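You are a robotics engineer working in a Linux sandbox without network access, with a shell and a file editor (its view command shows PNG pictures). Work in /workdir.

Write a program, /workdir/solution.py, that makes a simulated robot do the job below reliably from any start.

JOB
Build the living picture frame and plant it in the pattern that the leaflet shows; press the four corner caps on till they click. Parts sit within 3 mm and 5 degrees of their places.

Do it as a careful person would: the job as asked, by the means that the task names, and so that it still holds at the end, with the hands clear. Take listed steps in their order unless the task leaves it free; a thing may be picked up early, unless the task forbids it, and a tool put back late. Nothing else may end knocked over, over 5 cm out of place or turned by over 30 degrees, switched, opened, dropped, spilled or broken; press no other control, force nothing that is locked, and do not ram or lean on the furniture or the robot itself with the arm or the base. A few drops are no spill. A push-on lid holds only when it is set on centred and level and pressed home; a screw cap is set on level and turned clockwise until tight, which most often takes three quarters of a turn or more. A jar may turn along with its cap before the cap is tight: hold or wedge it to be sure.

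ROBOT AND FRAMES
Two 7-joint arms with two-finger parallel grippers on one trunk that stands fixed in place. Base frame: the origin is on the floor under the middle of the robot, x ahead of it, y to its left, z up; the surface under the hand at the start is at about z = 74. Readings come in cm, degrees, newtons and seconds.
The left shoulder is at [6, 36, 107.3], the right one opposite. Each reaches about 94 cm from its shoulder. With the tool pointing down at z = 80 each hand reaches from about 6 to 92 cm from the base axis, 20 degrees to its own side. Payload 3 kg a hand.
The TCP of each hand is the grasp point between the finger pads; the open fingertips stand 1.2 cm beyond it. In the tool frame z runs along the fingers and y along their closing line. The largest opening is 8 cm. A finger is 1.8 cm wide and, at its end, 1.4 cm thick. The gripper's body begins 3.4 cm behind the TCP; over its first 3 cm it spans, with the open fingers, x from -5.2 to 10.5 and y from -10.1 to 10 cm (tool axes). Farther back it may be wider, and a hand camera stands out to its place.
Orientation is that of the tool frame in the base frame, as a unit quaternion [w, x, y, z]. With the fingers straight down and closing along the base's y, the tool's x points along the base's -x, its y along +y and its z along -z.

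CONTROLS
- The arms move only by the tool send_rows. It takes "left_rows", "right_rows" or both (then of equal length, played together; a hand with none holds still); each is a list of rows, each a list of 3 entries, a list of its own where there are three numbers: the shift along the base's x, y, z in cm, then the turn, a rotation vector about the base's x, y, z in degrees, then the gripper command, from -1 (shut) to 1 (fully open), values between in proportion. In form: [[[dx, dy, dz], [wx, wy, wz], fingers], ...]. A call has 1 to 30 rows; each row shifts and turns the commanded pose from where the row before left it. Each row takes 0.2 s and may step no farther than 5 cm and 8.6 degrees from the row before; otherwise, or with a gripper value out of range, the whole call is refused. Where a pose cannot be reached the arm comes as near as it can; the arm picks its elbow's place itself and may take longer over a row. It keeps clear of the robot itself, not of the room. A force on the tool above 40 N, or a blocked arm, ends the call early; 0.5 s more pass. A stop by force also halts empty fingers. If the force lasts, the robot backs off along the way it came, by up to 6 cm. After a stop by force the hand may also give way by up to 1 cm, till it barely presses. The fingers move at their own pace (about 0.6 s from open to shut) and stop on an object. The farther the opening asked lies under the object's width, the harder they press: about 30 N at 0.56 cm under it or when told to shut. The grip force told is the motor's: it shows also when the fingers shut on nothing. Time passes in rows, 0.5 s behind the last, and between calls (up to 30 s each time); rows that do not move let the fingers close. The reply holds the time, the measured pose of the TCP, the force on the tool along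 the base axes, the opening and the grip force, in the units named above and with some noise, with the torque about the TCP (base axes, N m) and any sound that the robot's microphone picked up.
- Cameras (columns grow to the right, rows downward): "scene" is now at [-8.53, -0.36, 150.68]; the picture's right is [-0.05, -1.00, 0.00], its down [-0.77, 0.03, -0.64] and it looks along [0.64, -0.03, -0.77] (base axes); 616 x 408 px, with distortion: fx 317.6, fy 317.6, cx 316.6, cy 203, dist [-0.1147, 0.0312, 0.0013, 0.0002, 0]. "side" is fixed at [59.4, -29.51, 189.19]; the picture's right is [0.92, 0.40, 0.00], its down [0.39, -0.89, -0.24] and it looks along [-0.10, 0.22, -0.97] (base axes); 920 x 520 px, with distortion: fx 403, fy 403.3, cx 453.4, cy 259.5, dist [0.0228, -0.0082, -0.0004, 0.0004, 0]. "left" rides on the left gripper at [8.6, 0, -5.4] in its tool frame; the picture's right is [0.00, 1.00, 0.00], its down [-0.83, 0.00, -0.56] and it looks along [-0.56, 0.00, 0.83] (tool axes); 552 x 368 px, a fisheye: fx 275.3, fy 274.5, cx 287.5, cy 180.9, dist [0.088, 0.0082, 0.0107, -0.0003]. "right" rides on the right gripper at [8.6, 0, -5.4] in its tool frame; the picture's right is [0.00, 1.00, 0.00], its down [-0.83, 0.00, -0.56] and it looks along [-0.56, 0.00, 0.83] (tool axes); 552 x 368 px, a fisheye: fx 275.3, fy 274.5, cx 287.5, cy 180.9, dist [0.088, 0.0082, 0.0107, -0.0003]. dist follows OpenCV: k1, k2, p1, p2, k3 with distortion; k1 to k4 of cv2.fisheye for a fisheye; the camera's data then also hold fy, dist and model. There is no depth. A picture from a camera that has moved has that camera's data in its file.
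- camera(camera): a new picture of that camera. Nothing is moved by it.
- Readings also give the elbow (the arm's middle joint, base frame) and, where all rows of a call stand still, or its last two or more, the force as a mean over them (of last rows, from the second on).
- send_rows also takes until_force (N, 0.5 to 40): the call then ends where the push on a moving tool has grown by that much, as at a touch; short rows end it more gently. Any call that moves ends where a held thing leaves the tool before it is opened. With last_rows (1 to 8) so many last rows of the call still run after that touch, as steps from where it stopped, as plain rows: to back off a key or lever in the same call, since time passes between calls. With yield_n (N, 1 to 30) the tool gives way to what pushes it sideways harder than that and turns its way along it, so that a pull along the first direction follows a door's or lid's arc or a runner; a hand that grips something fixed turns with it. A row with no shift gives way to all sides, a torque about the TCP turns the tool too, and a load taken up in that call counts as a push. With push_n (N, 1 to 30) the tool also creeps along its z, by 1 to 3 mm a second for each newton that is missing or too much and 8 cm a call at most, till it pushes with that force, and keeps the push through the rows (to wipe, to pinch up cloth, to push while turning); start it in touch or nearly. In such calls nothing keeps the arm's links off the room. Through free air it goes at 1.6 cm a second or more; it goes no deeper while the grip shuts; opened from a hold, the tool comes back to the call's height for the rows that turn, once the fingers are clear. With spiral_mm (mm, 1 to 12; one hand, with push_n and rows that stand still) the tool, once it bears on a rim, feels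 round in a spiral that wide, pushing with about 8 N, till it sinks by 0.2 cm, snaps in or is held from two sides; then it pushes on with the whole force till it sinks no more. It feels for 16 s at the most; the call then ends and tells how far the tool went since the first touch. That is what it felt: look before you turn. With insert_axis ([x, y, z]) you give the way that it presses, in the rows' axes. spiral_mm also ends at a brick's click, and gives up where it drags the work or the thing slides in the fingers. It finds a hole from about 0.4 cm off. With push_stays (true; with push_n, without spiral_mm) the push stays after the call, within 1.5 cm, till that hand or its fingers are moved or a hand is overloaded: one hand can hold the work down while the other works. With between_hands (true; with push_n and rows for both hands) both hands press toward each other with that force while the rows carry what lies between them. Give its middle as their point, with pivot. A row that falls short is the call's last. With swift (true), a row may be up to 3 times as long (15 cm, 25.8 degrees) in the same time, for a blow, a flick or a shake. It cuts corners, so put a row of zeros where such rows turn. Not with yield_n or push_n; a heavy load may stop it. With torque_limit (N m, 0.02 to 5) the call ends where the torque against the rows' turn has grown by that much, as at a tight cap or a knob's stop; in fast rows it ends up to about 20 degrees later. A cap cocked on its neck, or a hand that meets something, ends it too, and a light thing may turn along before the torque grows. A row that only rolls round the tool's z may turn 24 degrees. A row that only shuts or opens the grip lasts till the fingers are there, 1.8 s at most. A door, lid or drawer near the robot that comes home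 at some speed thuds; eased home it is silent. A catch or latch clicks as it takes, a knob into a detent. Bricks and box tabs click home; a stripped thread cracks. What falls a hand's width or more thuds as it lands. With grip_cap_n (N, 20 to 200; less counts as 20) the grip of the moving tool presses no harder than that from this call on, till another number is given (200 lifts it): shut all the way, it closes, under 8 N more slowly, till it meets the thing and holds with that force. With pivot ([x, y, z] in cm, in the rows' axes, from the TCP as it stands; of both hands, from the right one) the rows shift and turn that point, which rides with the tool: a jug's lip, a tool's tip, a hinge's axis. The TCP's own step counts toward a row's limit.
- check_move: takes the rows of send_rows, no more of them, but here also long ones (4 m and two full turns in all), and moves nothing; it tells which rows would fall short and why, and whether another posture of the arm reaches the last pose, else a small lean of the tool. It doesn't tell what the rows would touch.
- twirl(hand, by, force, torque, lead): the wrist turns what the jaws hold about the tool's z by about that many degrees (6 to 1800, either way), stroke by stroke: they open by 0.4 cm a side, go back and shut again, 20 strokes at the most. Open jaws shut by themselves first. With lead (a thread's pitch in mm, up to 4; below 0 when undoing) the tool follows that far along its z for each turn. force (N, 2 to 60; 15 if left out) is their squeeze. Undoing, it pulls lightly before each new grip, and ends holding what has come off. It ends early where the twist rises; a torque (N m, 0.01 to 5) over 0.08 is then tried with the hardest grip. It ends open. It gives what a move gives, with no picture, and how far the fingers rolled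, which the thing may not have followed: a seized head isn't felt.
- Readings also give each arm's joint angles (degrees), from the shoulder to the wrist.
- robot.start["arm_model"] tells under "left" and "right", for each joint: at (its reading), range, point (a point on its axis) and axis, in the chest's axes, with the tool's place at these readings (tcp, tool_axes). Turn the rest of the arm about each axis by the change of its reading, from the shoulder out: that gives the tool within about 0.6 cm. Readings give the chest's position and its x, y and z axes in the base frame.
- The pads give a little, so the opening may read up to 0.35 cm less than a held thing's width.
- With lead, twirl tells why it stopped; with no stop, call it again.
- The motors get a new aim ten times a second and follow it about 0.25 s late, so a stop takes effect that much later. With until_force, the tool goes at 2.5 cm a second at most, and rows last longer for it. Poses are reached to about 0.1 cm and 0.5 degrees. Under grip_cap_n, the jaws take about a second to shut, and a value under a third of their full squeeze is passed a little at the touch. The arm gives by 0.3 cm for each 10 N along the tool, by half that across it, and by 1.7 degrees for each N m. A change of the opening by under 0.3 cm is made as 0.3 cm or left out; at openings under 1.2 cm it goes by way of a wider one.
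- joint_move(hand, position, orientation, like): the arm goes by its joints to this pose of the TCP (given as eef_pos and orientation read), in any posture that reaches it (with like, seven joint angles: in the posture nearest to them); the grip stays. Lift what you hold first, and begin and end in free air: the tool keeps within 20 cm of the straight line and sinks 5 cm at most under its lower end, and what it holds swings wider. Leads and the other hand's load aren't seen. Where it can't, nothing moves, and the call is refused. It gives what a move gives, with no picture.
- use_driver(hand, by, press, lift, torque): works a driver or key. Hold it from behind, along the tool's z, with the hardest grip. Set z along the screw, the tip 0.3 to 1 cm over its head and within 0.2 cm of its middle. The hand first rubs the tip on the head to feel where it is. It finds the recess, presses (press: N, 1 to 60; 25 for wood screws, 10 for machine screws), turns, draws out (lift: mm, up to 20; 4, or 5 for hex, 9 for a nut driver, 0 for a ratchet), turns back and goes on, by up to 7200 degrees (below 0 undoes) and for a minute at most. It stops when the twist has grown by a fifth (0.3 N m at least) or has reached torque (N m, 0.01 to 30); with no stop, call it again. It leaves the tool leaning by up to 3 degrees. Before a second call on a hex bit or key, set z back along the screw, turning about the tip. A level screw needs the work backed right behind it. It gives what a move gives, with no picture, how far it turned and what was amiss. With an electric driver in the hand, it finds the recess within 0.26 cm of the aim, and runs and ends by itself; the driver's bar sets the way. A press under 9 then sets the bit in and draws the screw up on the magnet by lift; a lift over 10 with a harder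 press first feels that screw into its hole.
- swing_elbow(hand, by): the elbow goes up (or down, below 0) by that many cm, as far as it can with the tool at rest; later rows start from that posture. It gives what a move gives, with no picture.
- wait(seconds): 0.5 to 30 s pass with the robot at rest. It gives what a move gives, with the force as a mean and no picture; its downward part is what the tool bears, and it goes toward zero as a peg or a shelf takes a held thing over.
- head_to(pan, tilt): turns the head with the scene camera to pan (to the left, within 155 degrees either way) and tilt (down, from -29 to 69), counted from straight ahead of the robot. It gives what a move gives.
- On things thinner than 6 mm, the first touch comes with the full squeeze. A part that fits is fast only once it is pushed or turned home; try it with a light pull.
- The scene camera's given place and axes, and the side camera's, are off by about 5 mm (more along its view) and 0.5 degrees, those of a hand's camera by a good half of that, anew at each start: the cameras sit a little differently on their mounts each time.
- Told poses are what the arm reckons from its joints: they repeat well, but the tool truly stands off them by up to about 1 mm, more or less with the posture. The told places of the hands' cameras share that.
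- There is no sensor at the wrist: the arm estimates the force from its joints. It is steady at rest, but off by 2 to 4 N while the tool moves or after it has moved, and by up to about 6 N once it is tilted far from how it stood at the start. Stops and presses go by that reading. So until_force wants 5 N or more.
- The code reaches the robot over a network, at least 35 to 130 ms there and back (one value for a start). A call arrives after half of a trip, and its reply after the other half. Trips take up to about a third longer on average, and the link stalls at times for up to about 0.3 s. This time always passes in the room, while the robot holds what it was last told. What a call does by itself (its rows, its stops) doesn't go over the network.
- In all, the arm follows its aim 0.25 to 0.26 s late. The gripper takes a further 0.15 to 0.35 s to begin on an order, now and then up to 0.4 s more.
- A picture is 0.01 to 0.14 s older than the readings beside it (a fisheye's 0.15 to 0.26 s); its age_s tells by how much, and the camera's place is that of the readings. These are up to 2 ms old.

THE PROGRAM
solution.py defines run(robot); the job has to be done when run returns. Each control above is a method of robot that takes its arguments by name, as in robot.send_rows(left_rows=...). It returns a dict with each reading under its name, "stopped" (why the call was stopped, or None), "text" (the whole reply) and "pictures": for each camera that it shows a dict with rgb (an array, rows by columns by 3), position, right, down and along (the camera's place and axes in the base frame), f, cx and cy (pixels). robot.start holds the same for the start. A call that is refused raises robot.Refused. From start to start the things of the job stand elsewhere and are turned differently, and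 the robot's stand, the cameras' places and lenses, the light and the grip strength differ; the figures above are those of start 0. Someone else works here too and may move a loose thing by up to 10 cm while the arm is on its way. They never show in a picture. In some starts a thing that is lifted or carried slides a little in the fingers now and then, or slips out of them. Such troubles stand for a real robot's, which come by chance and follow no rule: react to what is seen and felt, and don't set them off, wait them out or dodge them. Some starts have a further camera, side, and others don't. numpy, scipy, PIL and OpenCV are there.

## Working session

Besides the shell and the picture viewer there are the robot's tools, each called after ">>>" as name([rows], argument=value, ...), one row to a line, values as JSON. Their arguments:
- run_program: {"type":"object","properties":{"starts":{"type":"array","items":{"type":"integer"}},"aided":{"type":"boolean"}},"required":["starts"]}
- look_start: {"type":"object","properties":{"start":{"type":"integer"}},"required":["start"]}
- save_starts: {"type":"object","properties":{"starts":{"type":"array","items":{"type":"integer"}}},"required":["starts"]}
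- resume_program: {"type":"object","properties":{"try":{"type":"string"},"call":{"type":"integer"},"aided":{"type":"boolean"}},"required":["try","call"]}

Start 0 reads:
time: 0.0
left_eef_pos: [57.15, 18.68, 108.4]
left_orientation: [0.0, 0.0, 1.0, 0.0]
left_ft_force: [0.0, 0.0, 0.0]
left_moment: [0.0, 0.0, 0.0]
left_grip_width: 8.0
left_grip_force: 0.1
left_joint angles: [13.4, -1.8, 5.3, 118.7, 0.2, 63.1, 18.6]
left_elbow: [12.8, 33.59, 139.12]
right_eef_pos: [52.81, -18.13, 102.59]
right_orientation: [0.0, 0.0, 1.0, 0.0]
right_ft_force: [0.0, 0.0, 0.0]
right_moment: [0.0, 0.0, 0.0]
right_grip_width: 8.0
right_grip_force: 0.2
right_joint angles: [15.7, -4.9, 5.1, 131.4, 0.5, 53.5, 20.5]
right_elbow: [11.11, -33.78, 139.49]
chest position: [-0.01, 0.01, 107.31]
chest axes: [[1.0, 0.0004, 0.0], [-0.0004, 1.0, 0.0], [0.0, 0.0, 1.0]]
head pan, tilt: [-2.6, 50.5]
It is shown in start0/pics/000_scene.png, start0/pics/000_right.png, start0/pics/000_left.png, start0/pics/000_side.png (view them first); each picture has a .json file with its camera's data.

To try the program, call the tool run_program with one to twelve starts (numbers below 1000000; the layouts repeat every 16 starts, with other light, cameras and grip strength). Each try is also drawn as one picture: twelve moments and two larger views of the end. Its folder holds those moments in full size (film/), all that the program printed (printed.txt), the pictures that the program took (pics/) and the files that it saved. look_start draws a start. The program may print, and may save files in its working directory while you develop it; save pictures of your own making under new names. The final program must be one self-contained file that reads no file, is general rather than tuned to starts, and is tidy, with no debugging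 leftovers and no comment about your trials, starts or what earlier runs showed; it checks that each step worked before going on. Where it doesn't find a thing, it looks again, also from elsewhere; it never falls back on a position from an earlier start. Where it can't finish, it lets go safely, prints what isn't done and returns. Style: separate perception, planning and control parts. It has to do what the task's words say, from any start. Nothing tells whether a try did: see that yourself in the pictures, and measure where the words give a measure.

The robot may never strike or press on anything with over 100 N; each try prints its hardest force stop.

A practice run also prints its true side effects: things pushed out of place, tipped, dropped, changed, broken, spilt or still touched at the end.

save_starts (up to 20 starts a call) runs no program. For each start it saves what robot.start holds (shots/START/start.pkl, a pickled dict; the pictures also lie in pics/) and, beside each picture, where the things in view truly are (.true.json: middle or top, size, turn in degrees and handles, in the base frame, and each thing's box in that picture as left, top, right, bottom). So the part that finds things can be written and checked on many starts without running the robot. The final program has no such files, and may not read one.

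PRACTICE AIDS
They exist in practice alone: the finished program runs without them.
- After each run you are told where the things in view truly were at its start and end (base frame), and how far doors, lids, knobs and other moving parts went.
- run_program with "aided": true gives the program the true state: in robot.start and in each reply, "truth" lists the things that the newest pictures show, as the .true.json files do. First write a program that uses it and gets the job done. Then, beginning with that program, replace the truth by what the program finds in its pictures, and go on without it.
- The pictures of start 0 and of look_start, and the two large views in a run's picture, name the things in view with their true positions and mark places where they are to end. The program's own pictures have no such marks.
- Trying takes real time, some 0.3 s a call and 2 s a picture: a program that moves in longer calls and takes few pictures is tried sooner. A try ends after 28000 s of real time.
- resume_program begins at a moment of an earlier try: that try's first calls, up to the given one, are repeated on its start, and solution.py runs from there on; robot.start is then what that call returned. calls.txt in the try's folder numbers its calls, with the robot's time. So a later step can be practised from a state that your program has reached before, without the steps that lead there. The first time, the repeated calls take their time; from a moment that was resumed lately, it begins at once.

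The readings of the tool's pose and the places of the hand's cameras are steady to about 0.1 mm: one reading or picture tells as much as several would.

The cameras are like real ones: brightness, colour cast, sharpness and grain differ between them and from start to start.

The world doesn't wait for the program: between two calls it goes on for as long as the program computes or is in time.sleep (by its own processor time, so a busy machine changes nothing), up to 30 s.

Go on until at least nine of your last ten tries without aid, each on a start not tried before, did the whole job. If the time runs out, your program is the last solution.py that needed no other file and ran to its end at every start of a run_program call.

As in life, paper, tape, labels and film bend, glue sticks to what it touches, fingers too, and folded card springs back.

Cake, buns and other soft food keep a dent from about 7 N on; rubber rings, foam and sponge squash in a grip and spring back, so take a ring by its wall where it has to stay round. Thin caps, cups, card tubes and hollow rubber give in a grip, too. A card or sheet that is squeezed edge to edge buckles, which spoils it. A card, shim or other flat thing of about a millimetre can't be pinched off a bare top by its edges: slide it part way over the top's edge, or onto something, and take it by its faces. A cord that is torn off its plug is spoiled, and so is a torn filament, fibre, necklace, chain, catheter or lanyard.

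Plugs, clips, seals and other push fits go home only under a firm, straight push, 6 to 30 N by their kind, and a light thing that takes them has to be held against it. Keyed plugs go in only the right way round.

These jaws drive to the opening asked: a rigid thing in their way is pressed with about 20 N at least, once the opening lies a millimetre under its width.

```bash
cd /workdir; ls -laR . | head -50; for f in start0/pics/*.json; do echo $f; cat $f; echo; done; nproc; free -g; python3 -c "import cv2, scipy, numpy, sys; print(cv2.__version__, scipy.__version__, numpy.__version__, sys.version)"
```

```text
.:
total 16
drwxr-xr-x  4 agent agent 4096 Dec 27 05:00 .
drwxr-xr-x 22 root  root  4096 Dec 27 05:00 ..
drwxr-xr-x  2 agent agent 4096 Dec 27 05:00 pics
drwxr-xr-x  3 agent agent 4096 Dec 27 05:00 start0

./pics:
total 8
drwxr-xr-x 2 agent agent 4096 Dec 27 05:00 .
drwxr-xr-x 4 agent agent 4096 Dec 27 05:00 ..

./start0:
total 12
drwxr-xr-x 3 agent agent 4096 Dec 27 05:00 .
drwxr-xr-x 4 agent agent 4096 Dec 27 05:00 ..
drwxr-xr-x 2 agent agent 4096 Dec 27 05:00 pics

./start0/pics:
total 1660
drwxr-xr-x 2 agent agent   4096 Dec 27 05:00 .
drwxr-xr-x 3 agent agent   4096 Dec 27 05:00 ..
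-rw-r--r-- 1 agent agent    268 Jan  1  1970 000_left.json
-rw-r--r-- 1 agent agent 309996 Jan  1  1970 000_left.png
-rw-r--r-- 1 agent agent    268 Jan  1  1970 000_right.json
-rw-r--r-- 1 agent agent 295795 Jan  1  1970 000_right.png
-rw-r--r-- 1 agent agent    273 Jan  1  1970 000_scene.json
-rw-r--r-- 1 agent agent 367629 Jan  1  1970 000_scene.png
-rw-r--r-- 1 agent agent    274 Jan  1  1970 000_side.json
-rw-r--r-- 1 agent agent 693698 Jan  1  1970 000_side.png
start0/pics/000_left.json
{"position": [48.56, 18.75, 113.82], "right": [0.0006, 1.0, 0.0007], "down": [0.8274, -0.0009, 0.5615], "along": [0.5615, 0.0002, -0.8274], "f": 275.3, "cx": 287.5, "cy": 180.9, "fy": 274.5, "dist": [0.088, 0.0082, 0.0107, -0.0003], "model": "fisheye", "age_s": 0.181}
start0/pics/000_right.json
{"position": [44.21, -18.01, 108.02], "right": [0.0008, 1.0, 0.0004], "down": [0.8273, -0.001, 0.5617], "along": [0.5617, -0.0001, -0.8273], "f": 275.3, "cx": 287.5, "cy": 180.9, "fy": 274.5, "dist": [0.088, 0.0082, 0.0107, -0.0003], "model": "fisheye", "age_s": 0.18}
start0/pics/000_scene.json
{"position": [-8.53, -0.36, 150.68], "right": [-0.0451, -0.999, 0.0], "down": [-0.7704, 0.0348, -0.6366], "along": [0.636, -0.0287, -0.7712], "f": 317.6, "cx": 316.6, "cy": 203.0, "fy": 317.6, "dist": [-0.1147, 0.0312, 0.0013, 0.0002, 0], "model": "radial", "age_s": 0.038}
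start0/pics/000_side.json
{"position": [59.4, -29.51, 189.19], "right": [0.9151, 0.4032, 0.0], "down": [0.3915, -0.8884, -0.2397], "along": [-0.0967, 0.2194, -0.9708], "f": 403.0, "cx": 453.4, "cy": 259.5, "fy": 403.3, "dist": [0.0228, -0.0082, -0.0004, 0.0004, 0], "model": "radial", "age_s": 0.049}
2
               total        used        free      shared  buff/cache   available
Mem:               3           0           3           0           0           3
Swap:              0           0           0
4.12.0 1.16.1 2.3.5 3.13.15 (main, Aug  5 2026, 12:25:43) [GCC 15.3.0]
```

View /workdir/start0/pics/000_scene.png

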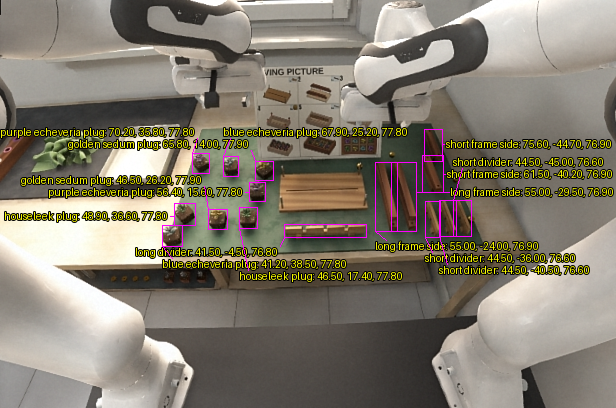

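View /workdir/start0/pics/000_right.png

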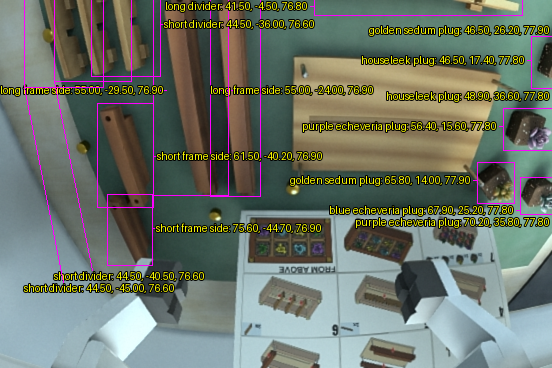

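View /workdir/start0/pics/000_left.png

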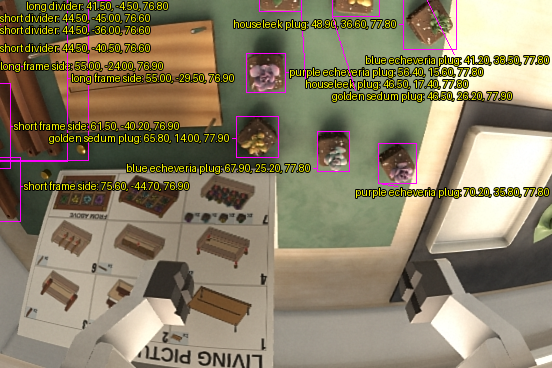

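View /workdir/start0/pics/000_side.png

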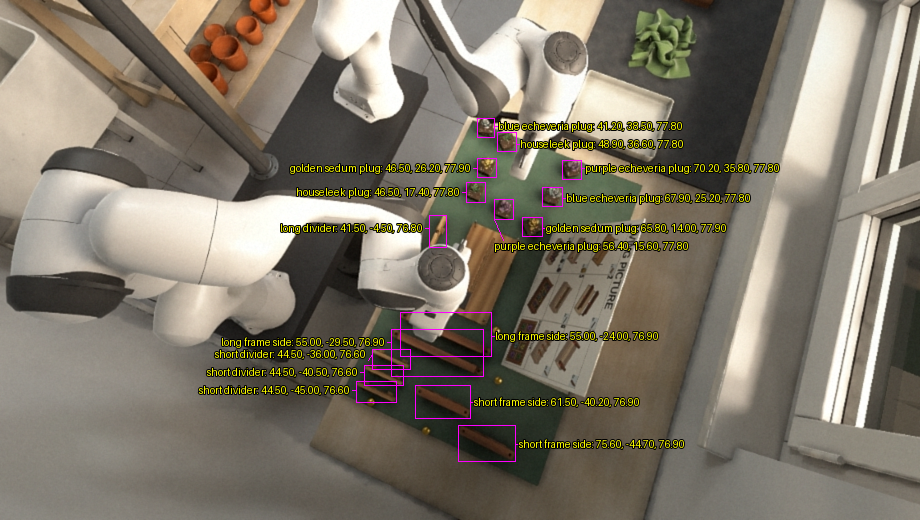

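>>> save_starts(starts=[0,1,2,3,4,5,6,7,8,9,10,11,12,13,14,15])

```text
shots/0: start.pkl, pics/000_scene.true.json, pics/000_right.true.json, pics/000_left.true.json, pics/000_side.true.json
shots/1: start.pkl, pics/000_scene.true.json, pics/000_right.true.json, pics/000_left.true.json, pics/000_side.true.json
shots/2: start.pkl, pics/000_scene.true.json, pics/000_right.true.json, pics/000_left.true.json, pics/000_side.true.json
shots/3: start.pkl, pics/000_scene.true.json, pics/000_right.true.json, pics/000_left.true.json, pics/000_side.true.json
shots/4: start.pkl, pics/000_scene.true.json, pics/000_right.true.json, pics/000_left.true.json, pics/000_side.true.json
shots/5: start.pkl, pics/000_scene.true.json, pics/000_right.true.json, pics/000_left.true.json, pics/000_side.true.json
shots/6: start.pkl, pics/000_scene.true.json, pics/000_right.true.json, pics/000_left.true.json, pics/000_side.true.json
shots/7: start.pkl, pics/000_scene.true.json, pics/000_right.true.json, pics/000_left.true.json, pics/000_side.true.json
shots/8: start.pkl, pics/000_scene.true.json, pics/000_right.true.json, pics/000_left.true.json, pics/000_side.true.json
shots/9: start.pkl, pics/000_scene.true.json, pics/000_right.true.json, pics/000_left.true.json, pics/000_side.true.json
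shots/10: start.pkl, pics/000_scene.true.json, pics/000_right.true.json, pics/000_left.true.json, pics/000_side.true.json
shots/11: start.pkl, pics/000_scene.true.json, pics/000_right.true.json, pics/000_left.true.json, pics/000_side.true.json
shots/12: start.pkl, pics/000_scene.true.json, pics/000_right.true.json, pics/000_left.true.json, pics/000_side.true.json
shots/13: start.pkl, pics/000_scene.true.json, pics/000_right.true.json, pics/000_left.true.json, pics/000_side.true.json
shots/14: start.pkl, pics/000_scene.true.json, pics/000_right.true.json, pics/000_left.true.json, pics/000_side.true.json
shots/15: start.pkl, pics/000_scene.true.json, pics/000_right.true.json, pics/000_left.true.json, pics/000_side.true.json
```

>>> look_start(start=1)

```text
time: 0.0
left_eef_pos: [52.35, 35.1, 107.05]
left_orientation: [-0.001, 0.0, 1.0, 0.0]
left_ft_force: [0.0, 0.0, 0.0]
left_moment: [0.0, 0.0, 0.0]
left_grip_width: 7.99
left_grip_force: 0.0
left_joint angles: [0.7, -14.2, 0.4, 134.4, 0.1, 59.8, 1.1]
left_elbow: [6.3, 35.91, 140.01]
right_eef_pos: [61.17, -17.43, 101.9]
right_orientation: [0.0, 0.0, 1.0, 0.0]
right_ft_force: [0.0, 0.0, 0.0]
right_moment: [0.0, 0.0, 0.0]
right_grip_width: 7.99
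right_grip_force: 0.2
right_joint angles: [14.2, 8.8, 4.6, 115.3, -0.9, 55.9, 19.2]
right_elbow: [18.41, -32.19, 137.32]
chest position: [0.01, -0.0, 107.32]
chest axes: [[1.0, 0.0, 0.0], [0.0, 1.0, 0.0], [0.0, 0.0, 1.0]]
head pan, tilt: [7.9, 50.5]
pictures: runs/002_start1/pics/000_scene.png, runs/002_start1/pics/000_right.png, runs/002_start1/pics/000_left.png, runs/002_start1/pics/000_side.png
```

```bash
cd /workdir; ls -la shots/0 shots/0/pics; cat shots/0/pics/000_scene.true.json; echo; python3 -c "
import pickle
d=pickle.load(open('shots/0/start.pkl','rb'))
for k,v in d.items():
    if k=='pictures':
        for c,p in v.items(): print(c,{a:(b if a!='rgb' else b.shape) for a,b in p.items()})
    else: print(k,':',v)
"
```

```text
shots/0:
total 3348
drwxr-xr-x  3 agent agent    4096 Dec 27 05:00 .
drwxr-xr-x 18 agent agent    4096 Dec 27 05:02 ..
drwxr-xr-x  2 agent agent    4096 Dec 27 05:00 pics
-rw-r--r--  1 agent agent 3413509 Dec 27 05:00 start.pkl

shots/0/pics:
total 1616
drwxr-xr-x 2 agent agent   4096 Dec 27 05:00 .
drwxr-xr-x 3 agent agent   4096 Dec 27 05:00 ..
-rw-r--r-- 1 agent agent    268 Jan  1  1970 000_left.json
-rw-r--r-- 1 agent agent 289674 Jan  1  1970 000_left.png
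-rw-r--r-- 1 agent agent   2680 Jan  1  1970 000_left.true.json
-rw-r--r-- 1 agent agent    268 Jan  1  1970 000_right.json
-rw-r--r-- 1 agent agent 274177 Jan  1  1970 000_right.png
-rw-r--r-- 1 agent agent   2658 Jan  1  1970 000_right.true.json
-rw-r--r-- 1 agent agent    273 Jan  1  1970 000_scene.json
-rw-r--r-- 1 agent agent 353387 Jan  1  1970 000_scene.png
-rw-r--r-- 1 agent agent   2700 Jan  1  1970 000_scene.true.json
-rw-r--r-- 1 agent agent    274 Jan  1  1970 000_side.json
-rw-r--r-- 1 agent agent 690608 Jan  1  1970 000_side.png
-rw-r--r-- 1 agent agent   2700 Jan  1  1970 000_side.true.json
{"time_s": 0.0, "things": [{"name": "long frame side", "centre": [55.0, -24.0, 76.9], "size": [26.4, 2.0, 4.0], "yaw": 0.0, "tilt": 0, "foot_top_z": [74.9, 78.9], "box": [375, 162, 397, 231]}, {"name": "short frame side", "centre": [75.6, -44.7, 76.9], "size": [14.8, 2.0, 4.0], "yaw": 178.0, "tilt": 0, "foot_top_z": [74.9, 78.9], "box": [424, 129, 442, 161]}, {"name": "long frame side", "centre": [55.0, -29.5, 76.9], "size": [26.4, 2.0, 4.0], "yaw": 0.0, "tilt": 0, "foot_top_z": [74.9, 78.9], "box": [391, 162, 416, 231]}, {"name": "short frame side", "centre": [61.5, -40.2, 76.9], "size": [14.8, 2.0, 4.0], "yaw": 0.0, "tilt": 0, "foot_top_z": [74.9, 78.9], "box": [422, 155, 443, 192]}, {"name": "long divider", "centre": [41.5, -4.5, 76.8], "size": [22.3, 0.8, 3.8], "yaw": -90.0, "tilt": 0, "foot_top_z": [74.9, 78.7], "box": [284, 224, 366, 237]}, {"name": "short divider", "centre": [44.5, -36.0, 76.6], "size": [10.6, 0.8, 3.4], "yaw": 0.0, "tilt": 0, "foot_top_z": [74.9, 78.3], "box": [425, 201, 440, 237]}, {"name": "short divider", "centre": [44.5, -40.5, 76.6], "size": [10.6, 0.8, 3.4], "yaw": 0.0, "tilt": 0, "foot_top_z": [74.9, 78.3], "box": [439, 200, 456, 236]}, {"name":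 "short divider", "centre": [44.5, -45.0, 76.6], "size": [10.6, 0.8, 3.4], "yaw": 0.0, "tilt": 0, "foot_top_z": [74.9, 78.3], "box": [453, 200, 471, 236]}, {"name": "purple echeveria plug", "centre": [56.4, 15.6, 77.8], "size": [4.6, 4.6, 5.8], "yaw": 93.0, "tilt": 0, "foot_top_z": [74.9, 80.7], "box": [249, 182, 265, 201]}, {"name": "blue echeveria plug", "centre": [41.2, 38.5, 77.8], "size": [4.6, 4.6, 5.8], "yaw": 105.0, "tilt": 0, "foot_top_z": [74.9, 80.7], "box": [162, 225, 182, 246]}, {"name": "golden sedum plug", "centre": [65.8, 14.0, 77.9], "size": [4.6, 4.6, 6.0], "yaw": 136.0, "tilt": 0, "foot_top_z": [74.9, 80.9], "box": [255, 161, 273, 180]}, {"name": "houseleek plug", "centre": [46.5, 17.4, 77.8], "size": [4.6, 4.6, 5.7], "yaw": -90.0, "tilt": 0, "foot_top_z": [74.9, 80.6], "box": [239, 207, 257, 228]}, {"name": "houseleek plug", "centre": [48.9, 36.6, 77.8], "size": [4.6, 4.6, 5.7], "yaw": 134.0, "tilt": 0, "foot_top_z": [74.9, 80.6], "box": [174, 203, 195, 225]}, {"name": "golden sedum plug", "centre": [46.5, 26.2, 77.9], "size": [4.6, 4.6, 6.0], "yaw": -90.0, "tilt": 0, "foot_top_z": [74.9, 80.9], "box": [208, 209, 227, 229]}, {"name": "blue echeveria plug", "centre": [67.9, 25.2, 77.8], "size": [4.6, 4.6, 5.8], "yaw": -173.0, "tilt": 0, "foot_top_z": [74.9, 80.7], "box": [223, 156, 238, 176]}, {"name": "purple echeveria plug", "centre": [70.2, 35.8, 77.8], "size": [4.6, 4.6, 5.8], "yaw": 38.0, "tilt": 0, "foot_top_z": [74.9, 80.7], "box": [192, 153, 209, 173]}]}
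stopped : None
text : time: 0.0
left_eef_pos: [57.15, 18.68, 108.4]
left_orientation: [0.0, 0.0, 1.0, 0.0]
left_ft_force: [0.0, 0.0, 0.0]
left_moment: [0.0, 0.0, 0.0]
left_grip_width: 8.0
left_grip_force: 0.1
left_joint angles: [13.4, -1.8, 5.3, 118.7, 0.2, 63.1, 18.6]
left_elbow: [12.8, 33.59, 139.12]
right_eef_pos: [52.81, -18.13, 102.59]
right_orientation: [0.0, 0.0, 1.0, 0.0]
right_ft_force: [0.0, 0.0, 0.0]
right_moment: [0.0, 0.0, 0.0]
right_grip_width: 8.0
right_grip_force: 0.2
right_joint angles: [15.7, -4.9, 5.1, 131.4, 0.5, 53.5, 20.5]
right_elbow: [11.11, -33.78, 139.49]
chest position: [-0.01, 0.01, 107.31]
chest axes: [[1.0, 0.0004, 0.0], [-0.0004, 1.0, 0.0], [0.0, 0.0, 1.0]]
head pan, tilt: [-2.6, 50.5]
time : 0.0
left_eef_pos : [57.15, 18.68, 108.4]
left_orientation : [0.0, 0.0, 1.0, 0.0]
left_ft_force : [0.0, 0.0, 0.0]
left_moment : [0.0, 0.0, 0.0]
left_grip_width : 8.0
left_grip_force : 0.1
left_joint angles : [13.4, -1.8, 5.3, 118.7, 0.2, 63.1, 18.6]
left_elbow : [12.8, 33.59, 139.12]
right_eef_pos : [52.81, -18.13, 102.59]
right_orientation : [0.0, 0.0, 1.0, 0.0]
right_ft_force : [0.0, 0.0, 0.0]
right_moment : [0.0, 0.0, 0.0]
right_grip_width : 8.0
right_grip_force : 0.2
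right_joint angles : [15.7, -4.9, 5.1, 131.4, 0.5, 53.5, 20.5]
right_elbow : [11.11, -33.78, 139.49]
chest position : [-0.01, 0.01, 107.31]
chest axes : [[1.0, 0.0004, 0.0], [-0.0004, 1.0, 0.0], [0.0, 0.0, 1.0]]
head pan, tilt : [-2.6, 50.5]
scene {'position': array([ -8.53,  -0.36, 150.68]), 'right': array([-0.0451, -0.999 ,  0.    ]), 'down': array([-0.7704,  0.0348, -0.6366]), 'along': array([ 0.636 , -0.0287, -0.7712]), 'f': 317.6, 'cx': 316.6, 'cy': 203.0, 'fy': 317.6, 'dist': array([-0.1147,  0.0312,  0.0013,  0.0002,  0.    ]), 'model': 'radial', 'age_s': 0.038, 'rgb': (408, 616, 3)}
right {'position': array([ 44.21, -18.01, 108.02]), 'right': array([8.e-04, 1.e+00, 4.e-04]), 'down': array([ 0.8273, -0.001 ,  0.5617]), 'along': array([ 5.617e-01, -1.000e-04, -8.273e-01]), 'f': 275.3, 'cx': 287.5, 'cy': 180.9, 'fy': 274.5, 'dist': array([ 0.088 ,  0.0082,  0.0107, -0.0003]), 'model': 'fisheye', 'age_s': 0.18, 'rgb': (368, 552, 3)}
left {'position': array([ 48.56,  18.75, 113.82]), 'right': array([6.e-04, 1.e+00, 7.e-04]), 'down': array([ 0.8274, -0.0009,  0.5615]), 'along': array([ 5.615e-01,  2.000e-04, -8.274e-01]), 'f': 275.3, 'cx': 287.5, 'cy': 180.9, 'fy': 274.5, 'dist': array([ 0.088 ,  0.0082,  0.0107, -0.0003]), 'model': 'fisheye', 'age_s': 0.181, 'rgb': (368, 552, 3)}
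side {'position': array([ 59.4 , -29.51, 189.19]), 'right': array([0.9151, 0.4032, 0.    ]), 'down': array([ 0.3915, -0.8884, -0.2397]), 'along': array([-0.0967,  0.2194, -0.9708]), 'f': 403.0, 'cx': 453.4, 'cy': 259.5, 'fy': 403.3, 'dist': array([ 0.0228, -0.0082, -0.0004,  0.0004,  0.    ]), 'model': 'radial', 'age_s': 0.049, 'rgb': (520, 920, 3)}
arm_model : {'left': {'at': [13.36, -1.81, 5.31, 118.7, 0.19, 63.11, 18.6], 'range': [[-164.0, 164.0], [-99.0, 99.0], [-164.0, 164.0], [6.0, 174.0], [-164.0, 164.0], [-33.0, 179.0], [-209.0, 119.0]], 'point': [[6.0, 36.0, 0.0], [6.0, 36.0, 0.0], [5.03, 36.23, 31.58], [12.84, 33.59, 31.84], [48.83, 21.46, 21.82], [48.83, 21.46, 21.82], [57.17, 18.66, 11.12]], 'axis': [[0.0, 0.0, -1.0], [0.2311, 0.9729, 0.0], [0.0307, -0.0073, -0.9995], [0.3201, 0.9474, 0.0029], [-0.8453, 0.2842, 0.4525], [0.3187, 0.9479, -0.0001], [0.0002, 0.0, 1.0]], 'slides': [False, False, False, False, False, False, False], 'tcp': [57.17, 18.66, 1.12], 'tool_axes': [[-1.0, -0.0003, 0.0002], [-0.0003, 1.0, 0.0], [-0.0002, 0.0, -1.0]]}, 'right': {'at': [15.7, -4.93, 5.11, 131.37, 0.55, 53.53, 20.45], 'range': [[-164.0, 164.0], [-99.0, 99.0], [-164.0, 164.0], [6.0, 174.0], [-164.0, 164.0], [-33.0, 179.0], [-209.0, 119.0]], 'point': [[6.0, -36.0, 0.0], [6.0, -36.0, 0.0], [3.38, -36.74, 31.48], [11.07, -33.81, 32.19], [44.57, -21.22, 16.01], [44.57, -21.22, 16.01], [52.81, -18.15, 5.31]], 'axis': [[0.0, 0.0, 1.0], [-0.2706, 0.9627, 0.0], [-0.0828, -0.0233, 0.9963], [-0.355, 0.9348, -0.0077], [0.7535, 0.2813, -0.5942], [-0.3497, 0.9369, 0.0], [0.0001, 0.0, -1.0]], 'slides': [False, False, False, False, False, False, False], 'tcp': [52.81, -18.15, -4.69], 'tool_axes': [[-1.0, -0.0003, -0.0001], [-0.0003, 1.0, 0.0], [0.0001, 0.0, -1.0]]}}
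```

View /workdir/runs/002_start1/pics/000_scene.png

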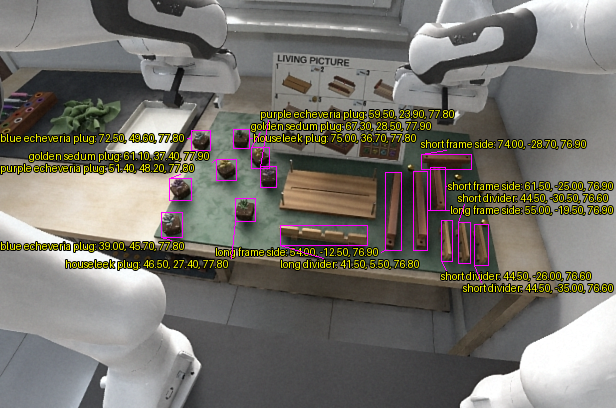

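```bash
cd /workdir; python3 -c "
import json,pickle
for s in range(16):
    d=pickle.load(open(f'shots/{s}/start.pkl','rb'))
    t=json.load(open(f'shots/{s}/pics/000_scene.true.json'))['things']
    print(s, list(d['pictures']), d['left_eef_pos'], d['right_eef_pos'], d['head pan, tilt'], d['chest position'], len(t))
    print('   ', ' | '.join('%s %.0f,%.0f,%.1f y%.0f'%(''.join(w[0] for w in x['name'].split()),*x['centre'],x['yaw']) for x in t))
"
python3 -c "
import cv2,numpy as np
ims=[cv2.imread(f'shots/{s}/pics/000_scene.png') for s in range(16)]
for k in range(2):
    rows=[np.hstack([cv2.resize(im[30:300,110:540],None,fx=1.5,fy=1.5,interpolation=cv2.INTER_CUBIC) for im in ims[k*8+r*2:k*8+r*2+2]]) for r in range(4)]
    cv2.imwrite(f'pics/m{k}.png',np.vstack(rows))
"
```

```text
0 ['scene', 'right', 'left', 'side'] [57.15, 18.68, 108.4] [52.81, -18.13, 102.59] [-2.6, 50.5] [-0.01, 0.01, 107.31] 16
    lfs 55,-24,76.9 y0 | sfs 76,-45,76.9 y178 | lfs 55,-30,76.9 y0 | sfs 62,-40,76.9 y0 | ld 42,-4,76.8 y-90 | sd 44,-36,76.6 y0 | sd 44,-40,76.6 y0 | sd 44,-45,76.6 y0 | pep 56,16,77.8 y93 | bep 41,38,77.8 y105 | gsp 66,14,77.9 y136 | hp 46,17,77.8 y-90 | hp 49,37,77.8 y134 | gsp 46,26,77.9 y-90 | bep 68,25,77.8 y-173 | pep 70,36,77.8 y38
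1 ['scene', 'right', 'left', 'side'] [52.35, 35.1, 107.05] [61.17, -17.43, 101.9] [7.9, 50.5] [0.01, -0.0, 107.32] 16
    lfs 54,-12,76.9 y175 | sfs 62,-25,76.9 y0 | lfs 55,-20,76.9 y0 | sfs 74,-29,76.9 y97 | ld 42,6,76.8 y-90 | sd 44,-26,76.6 y0 | sd 44,-30,76.6 y0 | sd 44,-35,76.6 y0 | pep 51,48,77.8 y-35 | bep 39,46,77.8 y27 | gsp 61,37,77.9 y141 | hp 46,27,77.8 y-90 | hp 75,37,77.8 y94 | gsp 67,28,77.9 y45 | bep 72,50,77.8 y-8 | pep 60,24,77.8 y14
2 ['scene', 'right', 'left', 'side'] [57.79, 31.13, 99.31] [57.75, -12.36, 103.97] [1.2, 47.7] [0.01, 0.0, 107.3] 16
    lfs 60,-14,76.9 y0 | sfs 81,-36,76.9 y-72 | lfs 60,-20,76.9 y0 | sfs 66,-30,76.9 y0 | ld 46,6,76.8 y-90 | sd 50,-26,76.6 y0 | sd 50,-30,76.6 y0 | sd 50,-35,76.6 y0 | pep 67,24,77.8 y130 | bep 48,48,77.8 y-90 | gsp 69,32,77.9 y17 | hp 69,53,77.3 y-4 | hp 68,45,77.8 y-20 | gsp 58,47,77.9 y126 | bep 78,38,77.8 y-16 | pep 79,49,77.8 y-41
3 ['scene', 'right', 'left', 'side'] [55.81, 26.1, 101.15] [53.48, -23.44, 100.63] [4.9, 49.4] [0.0, 0.01, 107.29] 16
    lfs 54,-17,76.9 y6 | sfs 64,-32,76.9 y171 | lfs 55,-24,76.9 y0 | sfs 76,-47,75.0 y-178 | ld 42,0,76.8 y-90 | sd 44,-31,76.6 y0 | sd 44,-36,76.6 y0 | sd 44,-40,76.6 y0 | pep 69,43,77.8 y173 | bep 49,43,77.8 y-99 | gsp 62,31,77.9 y57 | hp 40,42,77.8 y44 | hp 73,31,77.8 y152 | gsp 46,31,77.9 y-90 | bep 66,19,77.8 y-156 | pep 59,48,77.4 y-109
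4 ['scene', 'right', 'left', 'side'] [58.06, 30.65, 101.17] [60.2, -17.64, 101.65] [9.5, 50.3] [0.0, -0.01, 107.31] 16
    lfs 55,-14,76.9 y0 | sfs 61,-27,76.9 y-21 | lfs 55,-20,76.9 y0 | sfs 61,-39,76.9 y3 | ld 42,6,76.8 y-90 | sd 44,-26,76.6 y0 | sd 44,-30,76.6 y0 | sd 44,-35,76.6 y0 | pep 59,28,77.8 y109 | bep 73,34,77.8 y155 | gsp 66,36,77.9 y-90 | hp 54,52,77.4 y-151 | hp 58,44,77.8 y-58 | gsp 66,26,77.9 y180 | bep 56,36,77.8 y-90 | pep 73,48,77.8 y107
5 ['scene', 'right', 'left', 'side'] [60.76, 32.78, 99.15] [62.07, -21.93, 108.76] [7.0, 47.4] [-0.0, 0.02, 107.31] 16
    lfs 60,-14,76.9 y0 | sfs 66,-25,76.9 y0 | lfs 60,-20,76.9 y0 | sfs 66,-30,76.9 y0 | ld 46,6,76.8 y-90 | sd 50,-26,76.6 y0 | sd 50,-30,76.6 y0 | sd 50,-35,76.6 y0 | pep 69,27,77.8 y-98 | bep 45,52,77.5 y142 | gsp 57,53,77.5 y-57 | hp 62,29,77.8 y3 | hp 80,36,77.8 y67 | gsp 67,44,77.9 y17 | bep 70,52,77.5 y-110 | pep 64,36,77.8 y-3
6 ['scene', 'right', 'left', 'side'] [58.66, 28.5, 105.79] [60.89, -26.03, 106.65] [2.1, 45.4] [-0.01, 0.01, 107.3] 16
    lfs 65,-14,76.9 y0 | sfs 72,-25,76.9 y0 | lfs 65,-20,76.9 y0 | sfs 86,-25,76.9 y103 | ld 52,6,76.8 y-90 | sd 54,-26,76.6 y0 | sd 54,-30,76.6 y0 | sd 54,-35,76.6 y0 | pep 74,24,77.8 y-117 | bep 51,49,77.8 y-30 | gsp 73,34,77.9 y-126 | hp 56,27,77.8 y-90 | hp 64,47,77.8 y-172 | gsp 83,44,77.9 y-18 | bep 84,32,77.8 y42 | pep 72,45,77.8 y93
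7 ['scene', 'right', 'left', 'side'] [60.24, 28.57, 105.4] [46.96, -28.09, 100.38] [-8.9, 47.6] [-0.0, -0.0, 107.31] 16
    lfs 65,-29,76.9 y0 | sfs 72,-40,76.9 y0 | lfs 65,-34,76.9 y0 | sfs 72,-45,76.9 y0 | ld 52,-10,76.8 y-90 | sd 54,-41,76.6 y0 | sd 54,-46,76.6 y0 | sd 54,-50,76.6 y0 | pep 78,34,77.8 y-4 | bep 50,32,77.8 y-173 | gsp 82,25,77.9 y81 | hp 68,10,77.8 y102 | hp 70,30,77.8 y-5 | gsp 56,21,77.9 y-90 | bep 59,33,77.8 y-142 | pep 76,11,77.8 y47
8 ['scene', 'right', 'left', 'side'] [58.68, 36.88, 107.07] [52.39, -13.01, 102.54] [-1.1, 50.4] [-0.01, 0.01, 107.31] 16
    lfs 60,-19,76.9 y0 | sfs 80,-32,76.9 y-107 | lfs 60,-24,76.9 y0 | sfs 66,-35,76.9 y0 | ld 46,0,76.8 y-90 | sd 50,-31,76.6 y0 | sd 50,-36,76.6 y0 | sd 50,-40,76.6 y0 | pep 45,45,77.8 y-52 | bep 54,42,77.8 y34 | gsp 72,28,77.9 y-76 | hp 64,22,77.8 y-157 | hp 66,29,77.8 y-87 | gsp 52,31,77.9 y-90 | bep 79,32,77.8 y-153 | pep 73,41,77.8 y156
9 ['scene', 'right', 'left', 'side'] [58.92, 22.49, 104.5] [49.41, -21.49, 101.25] [1.8, 46.6] [0.0, 0.0, 107.28] 16
    lfs 70,-19,76.9 y0 | sfs 76,-30,76.9 y0 | lfs 70,-24,76.9 y0 | sfs 82,-45,76.8 y-120 | ld 56,0,76.8 y-90 | sd 60,-31,76.6 y0 | sd 60,-36,76.6 y0 | sd 60,-40,76.6 y0 | pep 76,21,77.8 y-153 | bep 62,44,77.8 y-93 | gsp 83,32,77.9 y-89 | hp 62,22,77.8 y-90 | hp 54,42,77.8 y-4 | gsp 73,38,77.9 y-37 | bep 90,40,77.8 y-153 | pep 74,48,77.3 y83
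10 ['scene', 'right', 'left', 'side'] [67.17, 16.73, 107.93] [48.7, -24.9, 108.2] [-3.3, 51.5] [0.0, 0.01, 107.29] 16
    lfs 50,-29,76.9 y0 | sfs 56,-40,76.9 y0 | lfs 50,-34,76.9 y0 | sfs 68,-46,76.9 y-96 | ld 36,-10,76.8 y-90 | sd 40,-41,76.6 y0 | sd 40,-46,76.6 y0 | sd 40,-50,76.6 y0 | pep 34,32,77.8 y128 | bep 42,30,77.8 y-90 | gsp 57,20,77.9 y85 | hp 58,12,77.8 y-162 | hp 70,31,77.8 y-97 | gsp 53,29,77.9 y-2 | bep 70,20,77.8 y60 | pep 63,35,77.8 y-93
11 ['scene', 'right', 'left', 'side'] [61.99, 29.77, 106.69] [60.82, -28.22, 106.13] [-6.5, 62.3] [0.01, -0.0, 107.3] 16
    lfs 55,-19,76.9 y0 | sfs 62,-30,76.9 y0 | lfs 55,-24,76.9 y0 | sfs 62,-35,76.9 y0 | ld 42,0,76.8 y-90 | sd 44,-31,76.6 y0 | sd 44,-36,76.6 y0 | sd 44,-40,76.6 y0 | pep 63,18,77.8 y163 | bep 48,43,77.8 y100 | gsp 73,39,77.9 y92 | hp 46,22,77.8 y-90 | hp 40,40,77.8 y-9 | gsp 64,40,77.9 y-178 | bep 55,47,77.4 y-177 | pep 72,28,77.8 y176
12 ['scene', 'right', 'left', 'side'] [55.51, 16.48, 99.55] [58.05, -36.32, 106.29] [-4.2, 47.9] [0.02, -0.02, 107.32] 16
    lfs 65,-24,76.9 y0 | sfs 72,-35,76.9 y0 | lfs 65,-30,76.9 y0 | sfs 72,-40,76.9 y0 | ld 52,-4,76.8 y-90 | sd 54,-36,76.6 y0 | sd 54,-40,76.6 y0 | sd 54,-45,76.6 y0 | pep 70,17,77.8 y-91 | bep 53,35,77.8 y-120 | gsp 83,28,77.9 y65 | hp 56,17,77.8 y-90 | hp 72,38,77.8 y98 | gsp 78,14,77.9 y-76 | bep 66,26,77.8 y-90 | pep 74,26,77.8 y-151
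13 ['scene', 'right', 'left', 'side'] [61.24, 25.83, 100.68] [51.1, -13.02, 107.18] [-2.1, 51.3] [-0.0, 0.0, 107.29] 16
    lfs 50,-19,76.9 y0 | sfs 56,-30,76.9 y0 | lfs 50,-24,76.9 y0 | sfs 68,-36,76.9 y0 | ld 36,0,76.8 y-90 | sd 40,-31,76.6 y0 | sd 40,-36,76.6 y0 | sd 40,-40,76.6 y0 | pep 52,48,77.3 y-85 | bep 35,43,77.8 y23 | gsp 73,27,77.9 y-171 | hp 42,22,77.8 y-90 | hp 69,35,77.8 y122 | gsp 44,42,77.9 y166 | bep 64,44,77.8 y1 | pep 53,24,77.8 y-60
14 ['scene', 'right', 'left', 'side'] [55.1, 18.09, 99.49] [53.55, -22.98, 107.01] [2.5, 45.1] [0.0, 0.0, 107.3] 16
    lfs 65,-19,76.9 y0 | sfs 65,-48,75.0 y-171 | lfs 65,-24,76.9 y0 | sfs 68,-34,76.9 y-90 | ld 52,0,76.8 y-90 | sd 54,-31,76.6 y0 | sd 54,-36,76.6 y0 | sd 54,-40,76.6 y0 | pep 68,28,77.8 y139 | bep 76,30,77.8 y-154 | gsp 74,19,77.9 y120 | hp 74,40,77.8 y166 | hp 85,27,77.8 y126 | gsp 50,47,77.6 y-117 | bep 84,35,77.8 y28 | pep 81,46,77.6 y137
15 ['scene', 'right', 'left', 'side'] [58.77, 21.53, 103.57] [47.2, -20.44, 99.58] [-4.7, 44.8] [0.0, 0.0, 107.31] 16
    lfs 70,-29,76.9 y0 | sfs 89,-40,76.9 y8 | lfs 70,-34,76.9 y0 | sfs 88,-54,76.9 y-94 | ld 56,-10,76.8 y-90 | sd 60,-41,76.6 y0 | sd 60,-46,76.6 y0 | sd 60,-50,76.6 y0 | pep 87,35,77.8 y-47 | bep 53,37,77.5 y106 | gsp 84,21,77.9 y0 | hp 62,12,77.8 y-90 | hp 70,34,77.8 y-136 | gsp 82,13,77.9 y159 | bep 73,26,77.8 y106 | pep 83,28,77.8 y5
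```

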